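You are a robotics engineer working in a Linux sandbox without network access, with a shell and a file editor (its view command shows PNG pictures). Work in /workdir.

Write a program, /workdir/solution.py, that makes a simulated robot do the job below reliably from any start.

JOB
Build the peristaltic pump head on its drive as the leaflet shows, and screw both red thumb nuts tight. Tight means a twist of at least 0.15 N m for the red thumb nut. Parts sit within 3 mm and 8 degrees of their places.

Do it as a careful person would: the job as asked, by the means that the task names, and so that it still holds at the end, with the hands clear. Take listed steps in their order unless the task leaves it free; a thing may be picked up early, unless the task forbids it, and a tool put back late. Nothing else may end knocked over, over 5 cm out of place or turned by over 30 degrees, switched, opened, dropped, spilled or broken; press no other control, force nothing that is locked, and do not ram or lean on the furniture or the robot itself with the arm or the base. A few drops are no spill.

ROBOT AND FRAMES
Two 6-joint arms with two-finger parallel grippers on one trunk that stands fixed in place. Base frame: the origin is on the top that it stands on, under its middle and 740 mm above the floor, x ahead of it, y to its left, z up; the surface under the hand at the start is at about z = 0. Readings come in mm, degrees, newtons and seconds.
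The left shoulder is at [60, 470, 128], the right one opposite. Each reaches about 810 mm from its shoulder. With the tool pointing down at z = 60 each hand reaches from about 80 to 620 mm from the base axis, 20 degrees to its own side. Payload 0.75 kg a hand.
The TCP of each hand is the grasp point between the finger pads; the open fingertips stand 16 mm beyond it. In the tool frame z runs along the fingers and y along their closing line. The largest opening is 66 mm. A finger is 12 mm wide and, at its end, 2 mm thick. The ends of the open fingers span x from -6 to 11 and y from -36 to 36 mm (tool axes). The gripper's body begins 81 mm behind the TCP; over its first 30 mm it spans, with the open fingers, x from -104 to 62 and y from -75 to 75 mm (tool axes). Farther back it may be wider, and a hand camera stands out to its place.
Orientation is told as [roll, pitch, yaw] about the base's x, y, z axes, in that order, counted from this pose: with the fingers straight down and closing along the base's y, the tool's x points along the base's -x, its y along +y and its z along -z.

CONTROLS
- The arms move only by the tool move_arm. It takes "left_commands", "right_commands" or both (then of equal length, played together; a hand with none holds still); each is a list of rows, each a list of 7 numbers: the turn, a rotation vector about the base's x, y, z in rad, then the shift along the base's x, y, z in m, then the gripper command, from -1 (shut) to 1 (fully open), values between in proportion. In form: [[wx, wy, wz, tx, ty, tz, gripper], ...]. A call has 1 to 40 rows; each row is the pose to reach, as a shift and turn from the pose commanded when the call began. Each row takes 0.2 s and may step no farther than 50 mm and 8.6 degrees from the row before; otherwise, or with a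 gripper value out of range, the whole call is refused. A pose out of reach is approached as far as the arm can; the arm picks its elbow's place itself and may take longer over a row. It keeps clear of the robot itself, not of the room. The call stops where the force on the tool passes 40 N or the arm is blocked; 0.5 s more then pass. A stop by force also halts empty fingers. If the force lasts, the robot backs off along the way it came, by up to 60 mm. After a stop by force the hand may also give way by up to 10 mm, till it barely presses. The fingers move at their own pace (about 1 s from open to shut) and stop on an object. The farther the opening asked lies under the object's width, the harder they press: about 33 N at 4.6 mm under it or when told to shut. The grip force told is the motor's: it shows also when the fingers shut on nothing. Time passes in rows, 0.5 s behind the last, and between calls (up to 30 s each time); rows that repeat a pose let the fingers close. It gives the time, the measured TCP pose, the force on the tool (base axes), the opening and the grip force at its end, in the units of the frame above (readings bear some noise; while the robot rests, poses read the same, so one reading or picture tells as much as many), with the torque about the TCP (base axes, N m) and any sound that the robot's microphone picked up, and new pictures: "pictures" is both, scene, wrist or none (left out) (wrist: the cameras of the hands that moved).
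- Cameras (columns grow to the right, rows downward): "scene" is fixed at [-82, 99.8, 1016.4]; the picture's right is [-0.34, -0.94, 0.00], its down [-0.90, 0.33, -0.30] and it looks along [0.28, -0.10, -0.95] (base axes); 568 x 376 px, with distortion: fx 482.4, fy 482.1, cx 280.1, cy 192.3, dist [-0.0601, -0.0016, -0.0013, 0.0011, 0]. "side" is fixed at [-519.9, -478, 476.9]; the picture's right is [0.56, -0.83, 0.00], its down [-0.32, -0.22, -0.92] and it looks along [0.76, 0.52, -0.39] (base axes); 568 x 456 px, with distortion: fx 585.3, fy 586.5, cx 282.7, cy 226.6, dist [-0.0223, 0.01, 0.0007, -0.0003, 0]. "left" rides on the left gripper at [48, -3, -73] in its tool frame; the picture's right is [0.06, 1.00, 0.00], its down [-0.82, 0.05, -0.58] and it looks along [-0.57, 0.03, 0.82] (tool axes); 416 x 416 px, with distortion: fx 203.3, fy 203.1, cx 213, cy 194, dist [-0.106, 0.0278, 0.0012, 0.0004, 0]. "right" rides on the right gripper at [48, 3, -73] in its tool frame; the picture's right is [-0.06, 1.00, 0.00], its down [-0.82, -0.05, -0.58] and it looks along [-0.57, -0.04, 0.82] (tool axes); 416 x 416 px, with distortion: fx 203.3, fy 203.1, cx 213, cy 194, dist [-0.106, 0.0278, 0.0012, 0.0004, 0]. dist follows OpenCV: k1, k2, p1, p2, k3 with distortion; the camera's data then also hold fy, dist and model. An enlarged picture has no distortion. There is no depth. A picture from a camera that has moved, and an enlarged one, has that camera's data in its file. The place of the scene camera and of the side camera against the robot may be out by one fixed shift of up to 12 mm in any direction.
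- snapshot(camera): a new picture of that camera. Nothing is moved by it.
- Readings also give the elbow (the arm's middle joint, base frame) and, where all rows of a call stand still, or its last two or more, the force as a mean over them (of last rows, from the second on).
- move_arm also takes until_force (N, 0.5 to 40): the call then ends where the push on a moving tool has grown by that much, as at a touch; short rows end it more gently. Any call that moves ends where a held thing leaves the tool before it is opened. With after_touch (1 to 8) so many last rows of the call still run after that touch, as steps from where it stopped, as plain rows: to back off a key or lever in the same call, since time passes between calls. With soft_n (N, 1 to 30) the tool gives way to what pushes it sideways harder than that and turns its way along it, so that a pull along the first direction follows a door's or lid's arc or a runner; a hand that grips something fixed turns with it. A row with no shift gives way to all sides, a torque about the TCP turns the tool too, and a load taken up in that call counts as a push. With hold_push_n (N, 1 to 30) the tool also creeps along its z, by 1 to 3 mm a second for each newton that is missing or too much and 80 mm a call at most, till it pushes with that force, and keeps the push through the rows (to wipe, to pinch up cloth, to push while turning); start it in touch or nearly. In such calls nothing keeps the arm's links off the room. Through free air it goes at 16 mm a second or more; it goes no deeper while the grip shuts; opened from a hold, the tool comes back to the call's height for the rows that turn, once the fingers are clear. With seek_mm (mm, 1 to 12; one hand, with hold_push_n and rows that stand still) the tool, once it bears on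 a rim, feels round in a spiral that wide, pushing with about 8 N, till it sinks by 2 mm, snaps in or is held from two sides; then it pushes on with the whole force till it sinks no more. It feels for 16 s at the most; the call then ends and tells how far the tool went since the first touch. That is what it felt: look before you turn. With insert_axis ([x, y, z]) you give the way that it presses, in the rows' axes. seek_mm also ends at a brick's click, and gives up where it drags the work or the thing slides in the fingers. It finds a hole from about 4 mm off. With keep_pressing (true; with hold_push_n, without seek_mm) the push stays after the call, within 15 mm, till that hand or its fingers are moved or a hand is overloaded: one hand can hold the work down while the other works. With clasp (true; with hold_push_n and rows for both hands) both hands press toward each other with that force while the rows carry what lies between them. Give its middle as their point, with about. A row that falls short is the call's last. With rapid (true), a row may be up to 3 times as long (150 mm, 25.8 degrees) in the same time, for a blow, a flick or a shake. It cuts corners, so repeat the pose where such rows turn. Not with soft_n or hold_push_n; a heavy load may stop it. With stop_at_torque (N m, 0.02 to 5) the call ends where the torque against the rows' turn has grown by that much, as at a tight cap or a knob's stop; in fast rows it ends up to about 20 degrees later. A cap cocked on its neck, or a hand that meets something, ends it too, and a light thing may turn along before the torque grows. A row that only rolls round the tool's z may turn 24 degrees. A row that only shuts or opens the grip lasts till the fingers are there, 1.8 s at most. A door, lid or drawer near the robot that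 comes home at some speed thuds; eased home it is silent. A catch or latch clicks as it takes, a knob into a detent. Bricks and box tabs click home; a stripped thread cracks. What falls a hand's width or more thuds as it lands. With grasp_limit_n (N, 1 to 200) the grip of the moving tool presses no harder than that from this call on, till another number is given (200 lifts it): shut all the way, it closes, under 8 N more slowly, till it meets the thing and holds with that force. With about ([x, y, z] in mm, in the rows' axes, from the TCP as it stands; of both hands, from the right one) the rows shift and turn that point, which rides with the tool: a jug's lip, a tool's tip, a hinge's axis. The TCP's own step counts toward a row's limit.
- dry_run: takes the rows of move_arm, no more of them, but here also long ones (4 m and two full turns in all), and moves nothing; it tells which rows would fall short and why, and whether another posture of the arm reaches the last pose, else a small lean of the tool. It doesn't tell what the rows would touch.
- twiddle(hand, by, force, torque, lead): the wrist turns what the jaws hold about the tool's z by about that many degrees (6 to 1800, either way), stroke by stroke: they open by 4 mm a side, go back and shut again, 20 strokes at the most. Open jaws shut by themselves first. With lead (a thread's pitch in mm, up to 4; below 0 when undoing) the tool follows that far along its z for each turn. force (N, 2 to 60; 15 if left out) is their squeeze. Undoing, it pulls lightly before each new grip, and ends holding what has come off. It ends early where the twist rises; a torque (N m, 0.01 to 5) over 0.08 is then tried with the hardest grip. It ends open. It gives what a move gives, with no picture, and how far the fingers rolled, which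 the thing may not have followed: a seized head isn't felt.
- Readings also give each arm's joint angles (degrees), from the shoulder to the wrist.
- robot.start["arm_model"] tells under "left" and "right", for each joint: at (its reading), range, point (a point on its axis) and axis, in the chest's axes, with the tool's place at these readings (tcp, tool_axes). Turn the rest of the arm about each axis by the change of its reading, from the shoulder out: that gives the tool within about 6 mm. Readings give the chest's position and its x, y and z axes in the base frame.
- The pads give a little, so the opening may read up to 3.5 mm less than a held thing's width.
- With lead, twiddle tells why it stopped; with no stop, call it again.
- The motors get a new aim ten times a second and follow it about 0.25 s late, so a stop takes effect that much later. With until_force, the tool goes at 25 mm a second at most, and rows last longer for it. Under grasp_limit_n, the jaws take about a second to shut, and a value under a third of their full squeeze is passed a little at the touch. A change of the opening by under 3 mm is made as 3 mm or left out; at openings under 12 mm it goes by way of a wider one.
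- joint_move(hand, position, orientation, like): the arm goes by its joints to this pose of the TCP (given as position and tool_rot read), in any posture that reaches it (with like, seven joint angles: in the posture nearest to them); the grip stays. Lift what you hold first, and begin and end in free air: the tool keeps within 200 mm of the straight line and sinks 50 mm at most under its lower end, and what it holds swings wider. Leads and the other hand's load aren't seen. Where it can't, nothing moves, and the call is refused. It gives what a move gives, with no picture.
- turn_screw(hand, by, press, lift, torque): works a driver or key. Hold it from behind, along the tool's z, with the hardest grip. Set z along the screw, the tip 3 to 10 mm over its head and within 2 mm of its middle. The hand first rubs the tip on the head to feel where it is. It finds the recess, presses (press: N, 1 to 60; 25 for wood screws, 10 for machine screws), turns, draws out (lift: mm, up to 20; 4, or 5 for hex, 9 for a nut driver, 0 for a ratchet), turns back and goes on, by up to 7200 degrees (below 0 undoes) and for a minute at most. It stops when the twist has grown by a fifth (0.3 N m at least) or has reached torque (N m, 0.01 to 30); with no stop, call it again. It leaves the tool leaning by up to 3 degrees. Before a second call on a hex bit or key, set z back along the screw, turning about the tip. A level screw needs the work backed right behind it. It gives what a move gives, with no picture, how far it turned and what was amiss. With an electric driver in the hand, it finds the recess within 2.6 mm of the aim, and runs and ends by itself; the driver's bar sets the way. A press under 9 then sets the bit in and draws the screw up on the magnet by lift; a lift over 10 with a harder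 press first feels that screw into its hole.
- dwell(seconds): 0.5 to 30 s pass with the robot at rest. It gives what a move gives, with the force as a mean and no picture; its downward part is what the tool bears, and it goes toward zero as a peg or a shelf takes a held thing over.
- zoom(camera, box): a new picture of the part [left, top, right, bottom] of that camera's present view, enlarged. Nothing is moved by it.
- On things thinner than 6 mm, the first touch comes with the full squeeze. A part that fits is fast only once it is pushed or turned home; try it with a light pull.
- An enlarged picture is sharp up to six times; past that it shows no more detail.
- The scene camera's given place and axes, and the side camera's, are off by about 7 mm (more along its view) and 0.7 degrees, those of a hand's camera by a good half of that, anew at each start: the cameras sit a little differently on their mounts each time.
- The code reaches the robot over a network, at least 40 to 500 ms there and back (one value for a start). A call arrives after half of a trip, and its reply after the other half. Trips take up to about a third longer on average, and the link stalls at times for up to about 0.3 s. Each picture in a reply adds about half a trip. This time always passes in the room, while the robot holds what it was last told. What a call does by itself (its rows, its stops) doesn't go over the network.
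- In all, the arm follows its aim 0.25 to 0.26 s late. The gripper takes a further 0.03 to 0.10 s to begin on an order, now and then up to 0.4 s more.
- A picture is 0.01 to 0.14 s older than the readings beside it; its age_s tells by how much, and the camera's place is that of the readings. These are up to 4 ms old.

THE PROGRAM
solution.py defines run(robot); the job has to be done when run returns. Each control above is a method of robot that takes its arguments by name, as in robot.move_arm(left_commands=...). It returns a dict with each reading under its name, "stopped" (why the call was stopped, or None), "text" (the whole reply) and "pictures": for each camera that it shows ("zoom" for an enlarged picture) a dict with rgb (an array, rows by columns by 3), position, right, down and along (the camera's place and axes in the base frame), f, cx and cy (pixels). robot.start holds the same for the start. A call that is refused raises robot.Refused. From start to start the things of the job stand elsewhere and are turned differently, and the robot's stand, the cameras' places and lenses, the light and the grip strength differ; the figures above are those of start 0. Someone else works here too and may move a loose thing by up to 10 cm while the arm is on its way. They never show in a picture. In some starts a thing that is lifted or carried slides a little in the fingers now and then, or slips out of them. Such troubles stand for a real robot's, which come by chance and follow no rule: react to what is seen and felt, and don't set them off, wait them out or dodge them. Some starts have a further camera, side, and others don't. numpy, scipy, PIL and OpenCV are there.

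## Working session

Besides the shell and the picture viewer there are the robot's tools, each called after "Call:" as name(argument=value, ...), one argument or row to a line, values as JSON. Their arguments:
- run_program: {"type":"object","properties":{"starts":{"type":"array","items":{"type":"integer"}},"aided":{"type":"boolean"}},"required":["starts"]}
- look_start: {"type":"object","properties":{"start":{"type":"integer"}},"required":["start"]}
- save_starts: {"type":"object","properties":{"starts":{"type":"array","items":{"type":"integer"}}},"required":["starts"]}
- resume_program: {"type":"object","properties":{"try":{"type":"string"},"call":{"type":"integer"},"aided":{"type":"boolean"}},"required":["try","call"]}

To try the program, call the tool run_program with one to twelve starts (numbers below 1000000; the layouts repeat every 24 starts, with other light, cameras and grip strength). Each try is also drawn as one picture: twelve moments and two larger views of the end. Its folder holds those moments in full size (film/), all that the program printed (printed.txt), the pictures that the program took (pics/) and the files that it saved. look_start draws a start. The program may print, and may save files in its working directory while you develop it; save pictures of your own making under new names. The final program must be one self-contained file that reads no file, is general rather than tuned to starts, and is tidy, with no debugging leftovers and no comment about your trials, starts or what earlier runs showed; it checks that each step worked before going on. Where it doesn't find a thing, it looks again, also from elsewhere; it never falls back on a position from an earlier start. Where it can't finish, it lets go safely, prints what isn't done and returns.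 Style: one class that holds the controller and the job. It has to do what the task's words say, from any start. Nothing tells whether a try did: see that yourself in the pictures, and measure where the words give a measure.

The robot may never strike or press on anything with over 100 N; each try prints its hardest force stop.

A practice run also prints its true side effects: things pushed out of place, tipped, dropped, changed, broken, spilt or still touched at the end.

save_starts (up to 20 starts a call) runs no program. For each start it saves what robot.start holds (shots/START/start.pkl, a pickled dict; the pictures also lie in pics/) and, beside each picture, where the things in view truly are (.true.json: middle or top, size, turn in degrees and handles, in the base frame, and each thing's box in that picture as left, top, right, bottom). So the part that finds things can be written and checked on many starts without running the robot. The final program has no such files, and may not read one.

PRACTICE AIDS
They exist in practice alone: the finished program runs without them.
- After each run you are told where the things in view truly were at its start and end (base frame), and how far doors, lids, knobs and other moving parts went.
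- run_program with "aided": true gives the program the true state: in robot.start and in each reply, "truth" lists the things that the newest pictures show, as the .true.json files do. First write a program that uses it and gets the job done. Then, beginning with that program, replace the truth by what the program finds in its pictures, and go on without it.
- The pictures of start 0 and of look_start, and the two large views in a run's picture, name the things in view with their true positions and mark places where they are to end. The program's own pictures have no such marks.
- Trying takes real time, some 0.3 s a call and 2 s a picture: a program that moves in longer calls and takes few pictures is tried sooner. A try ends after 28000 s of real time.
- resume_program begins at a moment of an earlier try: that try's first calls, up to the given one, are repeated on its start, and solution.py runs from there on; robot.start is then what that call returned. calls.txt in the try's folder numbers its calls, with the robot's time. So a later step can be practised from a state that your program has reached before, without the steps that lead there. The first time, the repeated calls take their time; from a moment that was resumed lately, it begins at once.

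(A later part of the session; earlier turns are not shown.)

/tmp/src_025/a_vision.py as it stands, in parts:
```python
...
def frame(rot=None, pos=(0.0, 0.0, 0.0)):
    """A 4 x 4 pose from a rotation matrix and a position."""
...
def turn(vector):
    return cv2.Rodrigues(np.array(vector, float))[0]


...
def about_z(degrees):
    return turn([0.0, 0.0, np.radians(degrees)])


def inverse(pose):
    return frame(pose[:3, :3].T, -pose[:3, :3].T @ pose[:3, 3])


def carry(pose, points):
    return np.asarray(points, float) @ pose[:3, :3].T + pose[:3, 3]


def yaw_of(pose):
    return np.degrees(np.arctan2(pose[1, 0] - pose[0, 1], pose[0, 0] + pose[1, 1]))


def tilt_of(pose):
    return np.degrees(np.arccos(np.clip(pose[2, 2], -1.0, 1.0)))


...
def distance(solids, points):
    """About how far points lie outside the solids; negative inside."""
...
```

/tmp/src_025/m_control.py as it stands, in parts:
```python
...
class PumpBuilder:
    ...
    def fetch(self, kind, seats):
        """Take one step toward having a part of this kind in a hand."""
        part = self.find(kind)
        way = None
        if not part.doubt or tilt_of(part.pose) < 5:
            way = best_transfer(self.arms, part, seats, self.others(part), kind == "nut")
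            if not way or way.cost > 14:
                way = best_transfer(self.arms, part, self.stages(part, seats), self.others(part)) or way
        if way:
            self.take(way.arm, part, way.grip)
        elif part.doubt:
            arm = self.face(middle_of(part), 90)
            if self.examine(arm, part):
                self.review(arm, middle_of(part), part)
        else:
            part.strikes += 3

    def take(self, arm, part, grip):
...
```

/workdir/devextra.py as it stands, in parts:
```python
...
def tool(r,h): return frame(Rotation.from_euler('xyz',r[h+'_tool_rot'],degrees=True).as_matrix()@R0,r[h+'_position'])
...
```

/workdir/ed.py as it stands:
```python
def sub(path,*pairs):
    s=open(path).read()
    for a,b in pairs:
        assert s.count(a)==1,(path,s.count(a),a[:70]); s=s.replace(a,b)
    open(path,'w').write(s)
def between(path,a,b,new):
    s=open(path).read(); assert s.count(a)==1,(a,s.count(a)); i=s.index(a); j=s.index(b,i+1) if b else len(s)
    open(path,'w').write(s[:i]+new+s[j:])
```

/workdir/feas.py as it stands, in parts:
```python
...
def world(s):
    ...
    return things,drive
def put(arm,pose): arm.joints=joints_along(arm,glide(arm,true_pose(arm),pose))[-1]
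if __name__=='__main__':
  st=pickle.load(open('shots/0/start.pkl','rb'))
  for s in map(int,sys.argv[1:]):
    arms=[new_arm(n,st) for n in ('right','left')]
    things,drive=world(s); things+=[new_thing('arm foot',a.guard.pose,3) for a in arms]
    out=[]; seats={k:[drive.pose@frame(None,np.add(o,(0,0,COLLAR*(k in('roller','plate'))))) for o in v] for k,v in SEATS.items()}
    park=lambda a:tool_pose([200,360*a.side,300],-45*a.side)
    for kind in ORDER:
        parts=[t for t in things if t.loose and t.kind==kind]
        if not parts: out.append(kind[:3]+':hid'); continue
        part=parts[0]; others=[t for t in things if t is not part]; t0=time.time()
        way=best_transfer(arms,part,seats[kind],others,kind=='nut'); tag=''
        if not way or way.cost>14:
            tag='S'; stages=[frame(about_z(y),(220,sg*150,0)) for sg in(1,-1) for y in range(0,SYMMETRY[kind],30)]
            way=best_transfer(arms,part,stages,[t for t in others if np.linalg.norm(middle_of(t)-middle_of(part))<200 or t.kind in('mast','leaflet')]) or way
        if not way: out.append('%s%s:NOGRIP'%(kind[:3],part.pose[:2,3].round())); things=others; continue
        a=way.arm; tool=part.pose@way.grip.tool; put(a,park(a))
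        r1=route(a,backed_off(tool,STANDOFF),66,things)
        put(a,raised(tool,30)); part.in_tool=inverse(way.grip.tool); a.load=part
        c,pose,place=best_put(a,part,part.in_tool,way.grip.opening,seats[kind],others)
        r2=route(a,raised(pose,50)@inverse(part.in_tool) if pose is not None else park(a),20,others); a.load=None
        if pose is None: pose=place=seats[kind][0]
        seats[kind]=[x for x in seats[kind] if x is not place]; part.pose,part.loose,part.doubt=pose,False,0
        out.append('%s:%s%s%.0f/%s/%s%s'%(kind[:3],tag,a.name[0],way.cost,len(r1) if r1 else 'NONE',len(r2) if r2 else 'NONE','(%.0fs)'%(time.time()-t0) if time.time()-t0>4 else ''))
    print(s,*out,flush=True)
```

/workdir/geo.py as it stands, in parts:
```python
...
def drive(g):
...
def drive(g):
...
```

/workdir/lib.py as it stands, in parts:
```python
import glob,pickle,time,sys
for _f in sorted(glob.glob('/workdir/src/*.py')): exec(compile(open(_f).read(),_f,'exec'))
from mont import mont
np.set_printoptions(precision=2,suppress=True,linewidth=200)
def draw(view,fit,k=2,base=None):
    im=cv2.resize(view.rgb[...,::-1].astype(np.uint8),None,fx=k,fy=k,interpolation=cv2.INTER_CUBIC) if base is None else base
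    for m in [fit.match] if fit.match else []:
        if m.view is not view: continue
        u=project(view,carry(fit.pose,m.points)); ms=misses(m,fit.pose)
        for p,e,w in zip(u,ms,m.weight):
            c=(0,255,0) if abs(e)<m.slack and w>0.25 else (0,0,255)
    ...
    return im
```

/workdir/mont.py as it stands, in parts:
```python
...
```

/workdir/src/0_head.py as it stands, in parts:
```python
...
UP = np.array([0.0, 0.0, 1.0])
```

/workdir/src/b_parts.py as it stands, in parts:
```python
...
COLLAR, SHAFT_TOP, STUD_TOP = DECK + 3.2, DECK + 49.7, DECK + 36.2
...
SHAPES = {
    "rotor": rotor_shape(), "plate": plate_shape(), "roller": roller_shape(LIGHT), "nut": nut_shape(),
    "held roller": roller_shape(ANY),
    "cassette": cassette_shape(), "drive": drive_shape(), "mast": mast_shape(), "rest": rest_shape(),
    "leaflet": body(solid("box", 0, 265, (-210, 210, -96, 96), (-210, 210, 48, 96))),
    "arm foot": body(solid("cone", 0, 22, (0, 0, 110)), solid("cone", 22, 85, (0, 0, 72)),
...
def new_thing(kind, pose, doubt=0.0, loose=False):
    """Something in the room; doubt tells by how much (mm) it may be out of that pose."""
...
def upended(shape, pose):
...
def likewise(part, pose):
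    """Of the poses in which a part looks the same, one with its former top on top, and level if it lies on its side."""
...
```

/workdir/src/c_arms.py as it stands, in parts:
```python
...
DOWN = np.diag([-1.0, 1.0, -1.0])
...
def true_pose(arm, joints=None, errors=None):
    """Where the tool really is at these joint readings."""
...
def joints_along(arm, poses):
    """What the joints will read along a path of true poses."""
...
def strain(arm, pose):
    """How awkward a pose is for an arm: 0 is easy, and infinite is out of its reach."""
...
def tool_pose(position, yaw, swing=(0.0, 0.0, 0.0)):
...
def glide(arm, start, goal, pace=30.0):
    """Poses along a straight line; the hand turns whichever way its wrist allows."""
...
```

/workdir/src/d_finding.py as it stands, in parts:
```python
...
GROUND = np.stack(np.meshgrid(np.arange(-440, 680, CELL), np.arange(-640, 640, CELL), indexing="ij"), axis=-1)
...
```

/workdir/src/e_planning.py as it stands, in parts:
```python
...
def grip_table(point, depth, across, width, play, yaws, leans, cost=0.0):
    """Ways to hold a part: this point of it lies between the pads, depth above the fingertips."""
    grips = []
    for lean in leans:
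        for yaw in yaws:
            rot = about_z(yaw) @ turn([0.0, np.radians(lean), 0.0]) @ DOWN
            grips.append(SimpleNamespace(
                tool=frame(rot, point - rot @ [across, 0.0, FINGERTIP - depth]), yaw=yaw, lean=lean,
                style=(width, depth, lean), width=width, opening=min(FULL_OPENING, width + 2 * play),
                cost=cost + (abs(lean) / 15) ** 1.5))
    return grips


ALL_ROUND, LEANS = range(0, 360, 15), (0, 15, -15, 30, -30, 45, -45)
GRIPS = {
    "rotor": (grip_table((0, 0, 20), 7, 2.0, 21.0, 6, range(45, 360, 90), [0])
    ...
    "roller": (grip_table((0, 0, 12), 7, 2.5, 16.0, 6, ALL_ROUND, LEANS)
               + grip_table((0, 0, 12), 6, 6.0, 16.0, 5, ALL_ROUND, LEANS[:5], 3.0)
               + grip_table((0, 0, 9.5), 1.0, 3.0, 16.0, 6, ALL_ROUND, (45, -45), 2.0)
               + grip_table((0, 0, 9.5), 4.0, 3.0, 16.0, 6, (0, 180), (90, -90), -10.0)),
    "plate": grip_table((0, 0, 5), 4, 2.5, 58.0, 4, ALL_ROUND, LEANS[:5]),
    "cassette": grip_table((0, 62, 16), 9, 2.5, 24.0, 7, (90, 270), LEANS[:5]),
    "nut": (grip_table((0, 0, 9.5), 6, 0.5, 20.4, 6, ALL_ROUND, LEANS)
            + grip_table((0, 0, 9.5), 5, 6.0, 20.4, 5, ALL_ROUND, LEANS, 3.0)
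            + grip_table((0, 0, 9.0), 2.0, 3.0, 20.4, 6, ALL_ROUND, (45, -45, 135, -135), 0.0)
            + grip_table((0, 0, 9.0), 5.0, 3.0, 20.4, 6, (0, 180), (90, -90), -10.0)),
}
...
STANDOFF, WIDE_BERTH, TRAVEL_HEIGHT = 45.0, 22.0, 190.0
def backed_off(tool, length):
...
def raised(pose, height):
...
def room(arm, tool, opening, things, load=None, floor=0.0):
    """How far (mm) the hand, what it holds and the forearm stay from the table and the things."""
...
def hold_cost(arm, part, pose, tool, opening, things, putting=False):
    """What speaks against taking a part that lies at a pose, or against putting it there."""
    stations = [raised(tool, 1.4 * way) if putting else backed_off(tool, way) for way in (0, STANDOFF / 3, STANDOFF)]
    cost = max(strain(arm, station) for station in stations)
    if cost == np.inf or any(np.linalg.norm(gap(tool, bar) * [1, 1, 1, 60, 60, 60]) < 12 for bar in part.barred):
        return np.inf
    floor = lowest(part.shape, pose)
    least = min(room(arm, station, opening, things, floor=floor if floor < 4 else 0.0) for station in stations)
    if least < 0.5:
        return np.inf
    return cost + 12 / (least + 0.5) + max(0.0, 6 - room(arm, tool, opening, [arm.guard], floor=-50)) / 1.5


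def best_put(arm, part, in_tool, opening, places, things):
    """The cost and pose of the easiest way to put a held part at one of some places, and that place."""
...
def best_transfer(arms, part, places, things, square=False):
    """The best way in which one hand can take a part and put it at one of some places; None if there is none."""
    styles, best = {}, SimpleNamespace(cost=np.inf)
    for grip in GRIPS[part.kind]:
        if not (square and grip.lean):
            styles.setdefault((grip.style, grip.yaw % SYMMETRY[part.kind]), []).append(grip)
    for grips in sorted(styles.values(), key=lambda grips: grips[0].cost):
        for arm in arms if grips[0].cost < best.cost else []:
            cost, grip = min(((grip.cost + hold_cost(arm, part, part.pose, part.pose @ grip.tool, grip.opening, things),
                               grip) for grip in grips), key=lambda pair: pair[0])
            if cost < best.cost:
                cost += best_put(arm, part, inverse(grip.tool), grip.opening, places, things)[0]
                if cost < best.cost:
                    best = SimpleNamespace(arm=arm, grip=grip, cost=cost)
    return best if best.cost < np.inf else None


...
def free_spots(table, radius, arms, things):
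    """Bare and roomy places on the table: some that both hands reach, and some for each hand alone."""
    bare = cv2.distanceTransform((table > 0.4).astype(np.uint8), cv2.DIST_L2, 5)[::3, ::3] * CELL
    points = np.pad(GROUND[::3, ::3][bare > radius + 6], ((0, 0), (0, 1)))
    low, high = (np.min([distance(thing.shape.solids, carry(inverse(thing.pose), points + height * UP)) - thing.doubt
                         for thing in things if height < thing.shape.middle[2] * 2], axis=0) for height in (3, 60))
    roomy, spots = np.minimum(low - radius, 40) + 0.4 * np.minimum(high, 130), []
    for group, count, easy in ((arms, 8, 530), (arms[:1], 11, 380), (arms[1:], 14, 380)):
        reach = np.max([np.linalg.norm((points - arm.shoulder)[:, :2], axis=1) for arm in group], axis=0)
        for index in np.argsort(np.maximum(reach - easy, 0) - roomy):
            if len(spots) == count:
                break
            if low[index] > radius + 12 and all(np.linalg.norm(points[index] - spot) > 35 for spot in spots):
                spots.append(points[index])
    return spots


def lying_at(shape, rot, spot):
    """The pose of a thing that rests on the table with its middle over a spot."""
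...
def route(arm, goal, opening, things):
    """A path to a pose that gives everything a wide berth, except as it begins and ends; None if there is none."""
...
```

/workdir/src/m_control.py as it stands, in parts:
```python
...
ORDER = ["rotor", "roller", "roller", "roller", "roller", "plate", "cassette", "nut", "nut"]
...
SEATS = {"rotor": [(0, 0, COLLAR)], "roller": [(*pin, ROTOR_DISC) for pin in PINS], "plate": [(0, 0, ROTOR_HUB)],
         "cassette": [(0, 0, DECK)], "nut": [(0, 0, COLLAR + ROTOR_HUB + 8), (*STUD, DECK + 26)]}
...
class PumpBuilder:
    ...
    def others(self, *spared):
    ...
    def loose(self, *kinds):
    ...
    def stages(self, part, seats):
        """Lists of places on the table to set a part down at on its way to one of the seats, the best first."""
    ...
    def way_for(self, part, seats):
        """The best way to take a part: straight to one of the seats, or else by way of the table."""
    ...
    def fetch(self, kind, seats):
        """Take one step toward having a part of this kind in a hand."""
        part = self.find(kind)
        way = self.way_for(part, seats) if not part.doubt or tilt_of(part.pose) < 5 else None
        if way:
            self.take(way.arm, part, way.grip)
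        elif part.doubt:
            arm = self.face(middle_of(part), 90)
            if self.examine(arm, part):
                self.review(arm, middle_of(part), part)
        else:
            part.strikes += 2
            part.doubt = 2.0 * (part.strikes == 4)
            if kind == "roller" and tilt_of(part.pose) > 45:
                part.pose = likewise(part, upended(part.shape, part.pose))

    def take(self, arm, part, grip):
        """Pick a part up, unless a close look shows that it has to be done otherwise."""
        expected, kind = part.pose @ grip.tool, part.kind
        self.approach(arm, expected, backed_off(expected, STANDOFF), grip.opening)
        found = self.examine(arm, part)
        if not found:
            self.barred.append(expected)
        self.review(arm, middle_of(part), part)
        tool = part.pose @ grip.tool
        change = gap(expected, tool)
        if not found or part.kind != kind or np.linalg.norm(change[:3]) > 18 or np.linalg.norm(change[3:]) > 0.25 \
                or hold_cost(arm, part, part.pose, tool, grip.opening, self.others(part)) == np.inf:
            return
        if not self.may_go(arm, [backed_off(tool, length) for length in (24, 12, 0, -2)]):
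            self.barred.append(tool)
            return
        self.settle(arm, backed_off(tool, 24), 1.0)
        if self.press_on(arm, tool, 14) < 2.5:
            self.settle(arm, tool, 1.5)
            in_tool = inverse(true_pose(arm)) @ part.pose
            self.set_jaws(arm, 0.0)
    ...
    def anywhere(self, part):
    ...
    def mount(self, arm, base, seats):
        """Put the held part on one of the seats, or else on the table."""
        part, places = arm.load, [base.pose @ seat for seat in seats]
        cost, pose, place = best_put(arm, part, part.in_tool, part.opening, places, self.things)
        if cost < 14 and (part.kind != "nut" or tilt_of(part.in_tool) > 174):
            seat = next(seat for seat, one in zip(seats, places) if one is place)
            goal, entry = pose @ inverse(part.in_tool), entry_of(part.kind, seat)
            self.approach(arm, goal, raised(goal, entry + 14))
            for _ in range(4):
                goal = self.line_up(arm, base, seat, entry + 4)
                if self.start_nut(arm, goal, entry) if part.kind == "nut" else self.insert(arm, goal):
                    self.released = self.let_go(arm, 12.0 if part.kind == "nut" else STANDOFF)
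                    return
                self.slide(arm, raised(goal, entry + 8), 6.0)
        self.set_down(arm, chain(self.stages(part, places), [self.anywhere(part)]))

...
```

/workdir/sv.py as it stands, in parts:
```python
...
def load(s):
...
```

```bash
cd /workdir && export OMP_NUM_THREADS=1; cat > /tmp/e.py <<'EOF'
from ed import *
sub('src/e_planning.py',
('''                cost=cost + (abs(lean) / 15) ** 1.5))''','''                square=not lean and across < 1, cost=cost + (min(abs(lean), 50) / 15) ** 1.5))'''),
('''(0, 180), (90, -90), -10.0)),
    "plate"''','''(0, 180), (90, -90))),
    "plate"'''),
('''            + grip_table((0, 0, 9.0), 2.0, 3.0, 20.4, 6, ALL_ROUND, (45, -45, 135, -135), 0.0)
            + grip_table((0, 0, 9.0), 5.0, 3.0, 20.4, 6, (0, 180), (90, -90), -10.0)),''',
'''            + grip_table((0, 0, 9.0), 2.0, 3.0, 20.4, 6, ALL_ROUND, (45, -45), 2.0)
            + grip_table((0, 0, 6.5), 2.0, 3.0, 20.4, 6, ALL_ROUND, (135, -135))
            + grip_table((0, 0, 9.0), 5.0, 3.0, 20.4, 6, (0, 180), (90, -90))),'''),
('''        if not (square and grip.lean):''','''        if grip.square or not square:'''),
('''    stations = [raised(tool, 1.4 * way)''','''    if tool[2, 2] > -0.45:
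        return np.inf
    stations = [raised(tool, 1.4 * way)'''))
sub('src/m_control.py',
('''            part.strikes += 2
            part.doubt = 2.0 * (part.strikes == 4)
''','''            part.strikes += 3
'''),
('''(part.kind != "nut" or tilt_of(part.in_tool) > 174):''','''(part.kind != "nut" or (tilt_of(part.in_tool) > 174 and abs(part.in_tool[0, 3]) < 3.5)):'''))
EOF
PYTHONPATH=. python3 /tmp/e.py; python3 - <<'EOF'
s=open('feas.py').read()
s=s[:s.index("def put(arm")]+'''def put(arm,pose): arm.joints=joints_along(arm,glide(arm,true_pose(arm),pose))[-1]
def builder(s):
    st=pickle.load(open('shots/0/start.pkl','rb')); B=PumpBuilder(SimpleNamespace(start=st))
    things,B.drive=world(s); B.things=things+B.feet; B.mast=things[0]; B.mast.doubt=1.5
    P=np.dstack([GROUND,np.full(GROUND.shape[:2],3.)])
    B.table=np.where((GROUND[...,0]>-115)&(GROUND[...,0]<540)&(np.abs(GROUND[...,1])<600)&(np.min([distance(t.shape.solids,carry(inverse(t.pose),P)) for t in B.things],axis=0)>3),1.,-1.).astype(np.float32)
    return B
park=lambda a:tool_pose([200,360*a.side,300],-45*a.side)
def carry_out(B,part,seats):
    tag=''
    for k in range(5):
        way=B.way_for(part,seats)
        if not way and part.kind=='roller' and tilt_of(part.pose)>45: part.pose=likewise(part,upended(part.shape,part.pose)); way=B.way_for(part,seats)
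        if not way: B.things=B.others(part); return tag+'NOGRIP%s'%part.pose[:2,3].round(),None
        a=way.arm; tool=part.pose@way.grip.tool; put(a,park(a))
        r1=route(a,backed_off(tool,STANDOFF),66,B.things); B.things=B.others(part)
        put(a,raised(tool,30)); part.in_tool=inverse(way.grip.tool); a.load=part
        c,pose,place=best_put(a,part,part.in_tool,way.grip.opening,seats,B.things)
        direct=c<14 and (part.kind!='nut' or way.grip.square)
        if not direct:
            pose=next((p for p in (best_put(a,part,part.in_tool,way.grip.opening,pl,B.things)[1] for pl in chain(B.stages(part,seats),[B.anywhere(part)])) if p is not None),None)
            if pose is None: a.load=None; return tag+'NOPUT',None
        r2=route(a,raised(pose,50)@inverse(part.in_tool),20,B.things); a.load=None
        tag+='%s%d/%.0f%s'%(a.name[0],way.grip.lean,way.cost,'' if r1 and r2 else 'NOROUTE%d%d'%(bool(r1),bool(r2)))
        part.pose,part.doubt=likewise(part,pose),0; B.things.append(part)
        if direct: part.loose=False; return tag,place
        tag+='>(%.0f,%.0f)'%tuple(pose[:2,3])
    return tag+'LOOP',None
if __name__=='__main__':
  for s in map(int,sys.argv[1:]):
    B=builder(s); out=[]
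    seats={k:[B.drive.pose@frame(None,np.add(o,(0,0,COLLAR*(k in('roller','plate'))))) for o in v] for k,v in SEATS.items()}
    for kind in ORDER:
        parts=B.loose(kind)
        if not parts: out.append(kind[:3]+':hid'); continue
        t0=time.time(); tag,place=carry_out(B,parts[0],seats[kind])
        if place is None: place=seats[kind][0]
        seats[kind]=[x for x in seats[kind] if x is not place]
        out.append('%s:%s%s'%(kind[:3],tag,'[%.0fs]'%(time.time()-t0) if time.time()-t0>20 else ''))
    print(s,*out,flush=True)
'''
open('feas.py','w').write(s)
EOF
(timeout 570 python3 feas.py 0 1 2 3 4 5 6 7 8 9 10 11 > /tmp/f1.txt 2>&1 &  timeout 570 python3 feas.py 12 13 14 15 16 17 18 19 20 21 22 23 > /tmp/f2.txt 2>&1; wait); cat /tmp/f1.txt /tmp/f2.txt
```

```text
0 rot:r0/4 rol:r0/4 rol:r0/5 rol:r-15/8 rol:r-15/9 pla:r-15/3 cas:l0/3 nut:l0/6 nut:l0/6
1 rot:r0/2 rol:r15/7 rol:r0/4 rol:r0/5 rol:r0/5 pla:r0/2 cas:l0/3 nut:l0/6 nut:l0/10
2 rot:l0/9 rol:r0/4 rol:r0/4 rol:l15/10 rol:l30/14 pla:l-15/3 cas:r0/4 nut:r0/6 nut:r0/6
3 rot:r0/2 rol:r15/7 rol:r0/4 rol:r-15/7 rol:r0/5 pla:r0/2 cas:l0/3 nut:NOGRIP[78. -2.] nut:l0/6
4 rot:l0/3 rol:l0/6 rol:r30/11 rol:r0/4>(124,56)l0/5[68s] rol:r0/4>(124,56)l0/5[65s] pla:r-30/6 cas:l0/3 nut:l0/6 nut:l0/6
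5 rot:r0/2>(184,-64)l0/3[32s] rol:l0/4 rol:l0/4 rol:r30/12 rol:l15/7 pla:r30/6 cas:l15/7 nut:l15/8>(412,572)l0/6 nut:l0/6
6 rot:r0/2>(112,56)l0/2[28s] rol:l0/4 rol:l0/4 rol:l-15/7 rol:l0/5 pla:r-30/6 cas:l30/18 nut:l0/8 nut:l0/6
7 rot:r0/9 rol:l0/4 rol:r15/8 rol:l-15/7 rol:r-15/12 pla:r-15/3 cas:l0/3 nut:l0/8 nut:l0/7
8 rot:r0/6 rol:r0/4 rol:r0/7 rol:r0/10 rol:r-15/8 pla:r-15/3 cas:l0/5 nut:l0/6 nut:l0/6
9 rot:r0/2>(112,-52)l0/2[30s] rol:r15/7 rol:r15/7 rol:l-30/10 rol:l-15/7 pla:r-15/3 cas:l0/3 nut:l0/6 nut:l0/6
10 rot:r0/3 rol:r0/4 rol:r0/4 rol:r0/7 rol:r0/7 pla:r0/2 cas:l0/3 nut:l0/6 nut:l0/7
11 rot:r0/10 rol:r0/6 rol:l0/4 rol:r15/9 rol:r-15/13 pla:r-15/3 cas:l15/7 nut:l0/6 nut:l0/6
12 rot:r0/2 rol:r0/4 rol:r-15/7 rol:r0/5 rol:r15/7 pla:r0/2 cas:l0/5 nut:l0/8 nut:l0/6>(88,56)r0/6
13 rot:r0/2>(100,32)l0/3 rol:r30/10 rol:l0/4 rol:l-15/7 rol:l0/5 pla:l-30/6 cas:l0/3 nut:l0/6 nut:l0/6
14 rot:r0/10 rol:r0/6 rol:r15/8 rol:r-15/9 rol:r-15/13 pla:r-15/3 cas:l0/4 nut:l0/6 nut:l0/7
15 rot:r0/2 rol:r0/4 rol:r0/4 rol:r0/5 rol:r15/7 pla:r0/2 cas:l0/3 nut:l0/6 nut:l0/6>(88,-64)r0/6
16 rot:r0/6 rol:r0/5 rol:l0/4 rol:l0/5 rol:r15/7 pla:r-15/3 cas:l0/4 nut:l0/6 nut:l0/9
17 rot:r0/2>(100,32)l0/3[35s] rol:l15/7 rol:r30/10 rol:l0/5 rol:l0/5 pla:r-15/4 cas:l0/3 nut:l0/6 nut:l0/6
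18 rot:r0/2>(280,-16)l0/2[43s] rol:l0/4 rol:l-45/13 rol:l-15/7 rol:l-30/11 pla:l-15/5 cas:l0/3 nut:l0/6 nut:l0/6
19 rot:r0/4 rol:r-15/7 rol:l0/4 rol:r0/6 rol:l15/7 pla:r-15/3 cas:l0/3 nut:l0/6 nut:l0/6
20 rot:r0/2>(124,56)l0/2[22s] rol:r15/7 rol:r15/7 rol:l0/5 rol:r-15/12 pla:r-15/3 cas:l-15/5 nut:l15/8>(316,524)l0/6[25s] nut:l0/9
21 rot:r0/2>(208,-64)l0/4[38s] rol:l0/4 rol:l0/4 rol:l-45/13 rol:l15/7 pla:r-15/5 cas:l0/4 nut:l0/6 nut:l0/6
22 rot:r0/19>(268,-28)l0/2[42s] rol:l0/4 rol:l0/5 rol:r-30/14 rol:l0/5 pla:r-30/6 cas:l-15/5 nut:l0/6 nut:l0/6
23 rot:r0/18 rol:r0/4 rol:r0/4 rol:r15/7 rol:r0/5 pla:r0/2 cas:l15/8 nut:l0/12 nut:l45/20>(-20,-208)r0/6
```

```bash
cd /workdir && export OMP_NUM_THREADS=1; cat > q5.py <<'EOF'
from feas import *
B=builder(3); print(B.drive.pose[:2,3],yaw_of(B.drive.pose))
B.things=[t for t in B.things if not t.loose or t.kind=='nut']; B.drive.shape=SHAPES['drive with cassette']
nut=[t for t in B.loose('nut') if abs(t.pose[1,3])<20][0]; nut.doubt=0; others=B.others(nut); res=[]
for a in B.arms:
  for lean in range(-45,46,5):
    for side in range(-45,46,5):
      for yaw in range(0,360,10):
        rot=about_z(yaw)@turn([0,np.radians(lean),0])@turn([np.radians(side),0,0])@DOWN
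        if rot[2,2]>-0.6: continue
        for op in ([26] if abs(side)<=15 else [])+[0]:
            if op==0 and (side%15 or lean%15 or yaw%30): continue
            T=frame(rot,nut.pose[:3,3]+(0,0,9.5)-rot@[3,0,16-5])
            if strain(a,T)<5:
                res.append((op,room(a,T,op,others,floor=-50),a.name,lean,side,yaw))
for op in (26,0):
    for r in sorted([r for r in res if r[0]==op],key=lambda r:-r[1])[:10]: print(r)
EOF
timeout 550 python3 q5.py; python3 mont.py /tmp/a.png 2 shots/3/pics/000_scene.png shots/27/pics/000_scene.png
```

```text
[176.    -7.76] -91.0
(26, np.float64(-0.37572030238307264), 'right', 5, -5, 0)
(26, np.float64(-0.37572030238307264), 'left', 5, -5, 0)
(26, np.float64(-0.5753994854232047), 'right', 5, 5, 0)
(26, np.float64(-0.5753994854232047), 'left', 5, 5, 0)
(26, np.float64(-0.8169580766979294), 'right', 5, 0, 0)
(26, np.float64(-0.8169580766979294), 'left', 5, 0, 0)
(26, np.float64(-0.9852769910115775), 'right', 5, 5, 350)
(26, np.float64(-0.9852769910115775), 'left', 5, 5, 350)
(26, np.float64(-1.5211071843285993), 'right', 5, 0, 350)
(26, np.float64(-1.5211071843285993), 'left', 5, 0, 350)
(0, np.float64(1.700399584131418), 'right', 0, -30, 0)
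(0, np.float64(1.700399584131418), 'left', 0, -30, 0)
(0, np.float64(0.1370332895057942), 'right', 0, 30, 0)
(0, np.float64(0.1370332895057942), 'left', 0, 30, 0)
(0, np.float64(-0.43256624875989935), 'right', 0, 30, 180)
(0, np.float64(-0.43256624875989935), 'left', 0, 30, 180)
(0, np.float64(-4.0), 'right', 0, 0, 30)
(0, np.float64(-4.0), 'right', 0, 0, 330)
(0, np.float64(-4.0), 'left', 0, 0, 30)
(0, np.float64(-4.0), 'left', 0, 0, 330)
```

View /tmp/a.png

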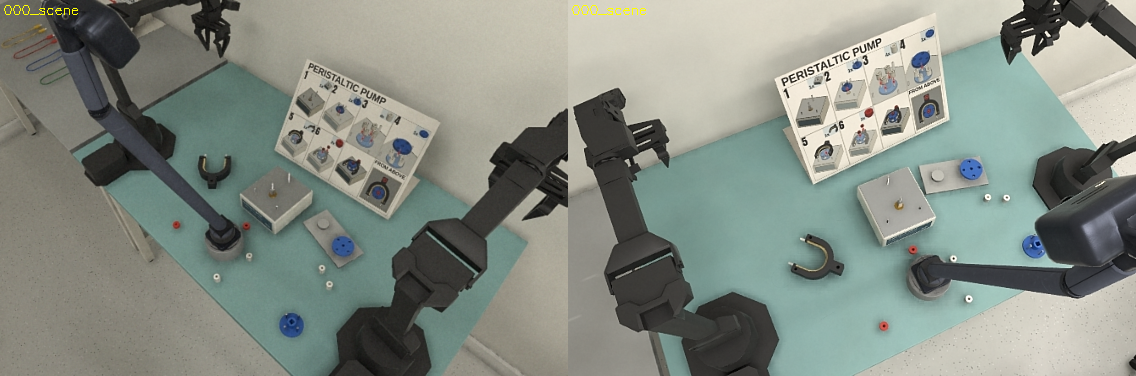

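```bash
cd /workdir && export OMP_NUM_THREADS=1; cat > q5.py <<'EOF'
from feas import *
B=builder(3)
B.things=[t for t in B.things if not t.loose or t.kind=='nut']; B.drive.shape=SHAPES['drive with cassette']
nut=[t for t in B.loose('nut') if abs(t.pose[1,3])<20][0]; nut.doubt=0; others=B.others(nut); res=[]
a=B.arms[0]
for lean in (-7,0,7,15):
  for across in (0.5,6):
    for yoff in (-18,-10,0,10,18):
      for yaw in range(-45,46,15):
        rot=about_z(yaw)@turn([0,np.radians(lean),0])@DOWN; op=min(66,20.4+2*abs(yoff)+10)
        T=frame(rot,nut.pose[:3,3]+(0,0,9.5)-rot@[across,yoff,16-4])
        res.append((round(room(a,T,op,others,floor=-50),1),round(room(a,T,op,[B.mast],floor=-50),1),round(room(a,T,op,[B.drive],floor=-50),1),lean,across,yoff,yaw))
for r in sorted(res,key=lambda r:-r[0])[:14]: print(*r)
EOF
timeout 550 python3 q5.py
```

```text
-1.1 3.9 -1.1 7 0.5 -18 0
-1.1 3.9 -1.1 7 0.5 -10 0
-1.1 3.9 -1.1 7 0.5 0 0
-1.1 3.9 -1.1 7 0.5 10 0
-1.1 3.9 -1.1 7 0.5 18 0
-2.2 3.9 -2.2 7 6 -18 0
-2.2 3.9 -2.2 7 6 -10 0
-2.2 3.9 -2.2 7 6 0 0
-2.2 3.9 -2.2 7 6 10 0
-2.2 3.9 -2.2 7 6 18 0
-3.0 -3.0 -0.2 0 6 -18 0
-3.0 -3.0 -0.2 0 6 18 0
-3.1 -3.0 -3.1 0 0.5 -18 -15
-3.1 -3.1 0.7 0 6 -10 0
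```

```bash
cd /workdir && export OMP_NUM_THREADS=1; cat > /tmp/e.py <<'EOF'
from ed import *
sub('src/e_planning.py',
('''    if least < 0.5:
        return np.inf
    return cost + 12 / (least + 0.5) + max(0.0, 6 - room(arm, tool, opening, [arm.guard], floor=-50)) / 1.5''',
'''    if least < (0.5 if putting else -2.0):
        return np.inf
    cost += 12 / (least + 0.5) if least > 0.5 else 30 - 8 * least
    return cost + max(0.0, 6 - room(arm, tool, opening, [arm.guard], floor=-50)) / 1.5'''),
('''ALL_ROUND, LEANS = range(0, 360, 15), (0, 15, -15, 30, -30, 45, -45)''','''ALL_ROUND, LEANS = range(0, 360, 15), (0, 15, -15, 30, -30, 45, -45)
SLIGHT_LEANS = (4, -4, 7, -7)'''),
('''               + grip_table((0, 0, 12), 6, 6.0,''','''               + grip_table((0, 0, 13), 6, 2.5, 16.0, 5, ALL_ROUND, SLIGHT_LEANS, 4.0)
               + grip_table((0, 0, 12), 6, 6.0,'''),
('''            + grip_table((0, 0, 9.5), 5, 6.0,''','''            + grip_table((0, 0, 10.5), 5, 1.5, 20.4, 5, ALL_ROUND, SLIGHT_LEANS, 4.0)
            + grip_table((0, 0, 9.5), 5, 6.0,'''),
('''    roomy, spots = np.minimum(low - radius, 40) + 0.4 * np.minimum(high, 130), []''',
'''    roomy, spots = np.minimum(low - radius, 40) + 0.4 * np.minimum(high, 130) - 0.03 * np.abs(points[:, 1]), []'''))
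sub('src/m_control.py',
('self.take(way.arm, part, way.grip)','self.take(part, way)'),
('''    def take(self, arm, part, grip):''','''    def take(self, part, way):'''),
('''        expected, kind = part.pose @ grip.tool, part.kind
''','''        arm, grip = way.arm, way.grip
        expected, kind = part.pose @ grip.tool, part.kind
'''),
('''self.others(part)) == np.inf:
            return''','''self.others(part)) > max(way.cost, 14):
            return'''))
EOF
PYTHONPATH=. python3 /tmp/e.py; cat > q6.py <<'EOF'
from feas import *
rng=np.random.default_rng(int(sys.argv[1]))
for k in range(5):
    s=int(rng.integers(24)); B=builder(s); kind,tilt=[('roller',90),('nut',90),('nut',180)][k%3]
    B.things=[t for t in B.things if not(t.loose and t.kind in('rotor','roller'))]
    while 1:
        spot=np.array([rng.uniform(60,330),rng.uniform(-280,280),0])
        if min(distance(t.shape.solids,carry(inverse(t.pose),spot+3*UP)) for t in B.things)>25: break
    p=new_thing(kind,lying_at(SHAPES[kind],about_z(rng.uniform(0,360))@turn([0,-np.radians(tilt),0]),spot),0,True); B.things.append(p)
    seats=[B.drive.pose@frame(None,np.add(o,(0,0,COLLAR*(kind=='roller')))) for o in SEATS[kind]]
    t0=time.time(); print(s,kind,tilt,spot[:2].round(),carry_out(B,p,seats[:1])[0],'%.0fs'%(time.time()-t0),flush=True)
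EOF
(timeout 560 sh -c 'python3 feas.py 3 23; python3 q6.py 1' > /tmp/f1.txt 2>&1 &  timeout 560 python3 q6.py 2 > /tmp/f2.txt 2>&1; wait); cat /tmp/f1.txt /tmp/f2.txt
```

```text
3 rot:r0/2 rol:r15/7 rol:r0/4 rol:r-15/7 rol:r0/5 pla:r0/2 cas:l0/3 nut:l4/34>(-92,200)l0/6 nut:l0/6
23 rot:r0/18 rol:r0/4 rol:r0/4 rol:r15/7 rol:r0/5 pla:r0/2 cas:l15/8 nut:l0/12 nut:l45/20NOROUTE10>(-92,-160)r0/6[36s]
11 roller 90 [ 67. 142.] l90/11>(-87,156)l-90/11>(-87,172)l-45/13 175s
12 nut 90 [149. 162.] r45/45>(-92,-196)r0/4 7s
2 nut 180 [ 263. -123.] l135/15>(-86,160)l45/46>(268,8)r0/4 78s
10 roller 90 [325. 259.] l45/16 21s
7 nut 90 [91. 69.] NOGRIP[92. 62.] 39s
20 roller 90 [85. 56.] r-90/11>(-87,-168)r-45/13 84s
6 nut 90 [134.  88.] l90/11>(263,-16)l45/15>(-92,164)l0/4 90s
6 nut 180 [153.   6.] r135/16>(-98,-156)r45/46>(148,-52)l0/4 79s
3 roller 90 [310. -16.] NOGRIP[306. -25.] 76s
16 nut 90 [  88. -167.] r-90/11>(-88,-166)r-45/14>(-44,176)l0/4 100s
```

```bash
cd /workdir && wc -l src/*.py && cat build.sh
```

```text
   15 src/0_head.py
  373 src/a_vision.py
  176 src/b_parts.py
  270 src/c_arms.py
  184 src/d_finding.py
  195 src/e_planning.py
  688 src/m_control.py
 1901 total
#!/bin/bash
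# usage: build.sh [tail files]
cd /workdir; cat src/*.py "$@" > solution.py; python3 -m py_compile solution.py && wc -l solution.py
```

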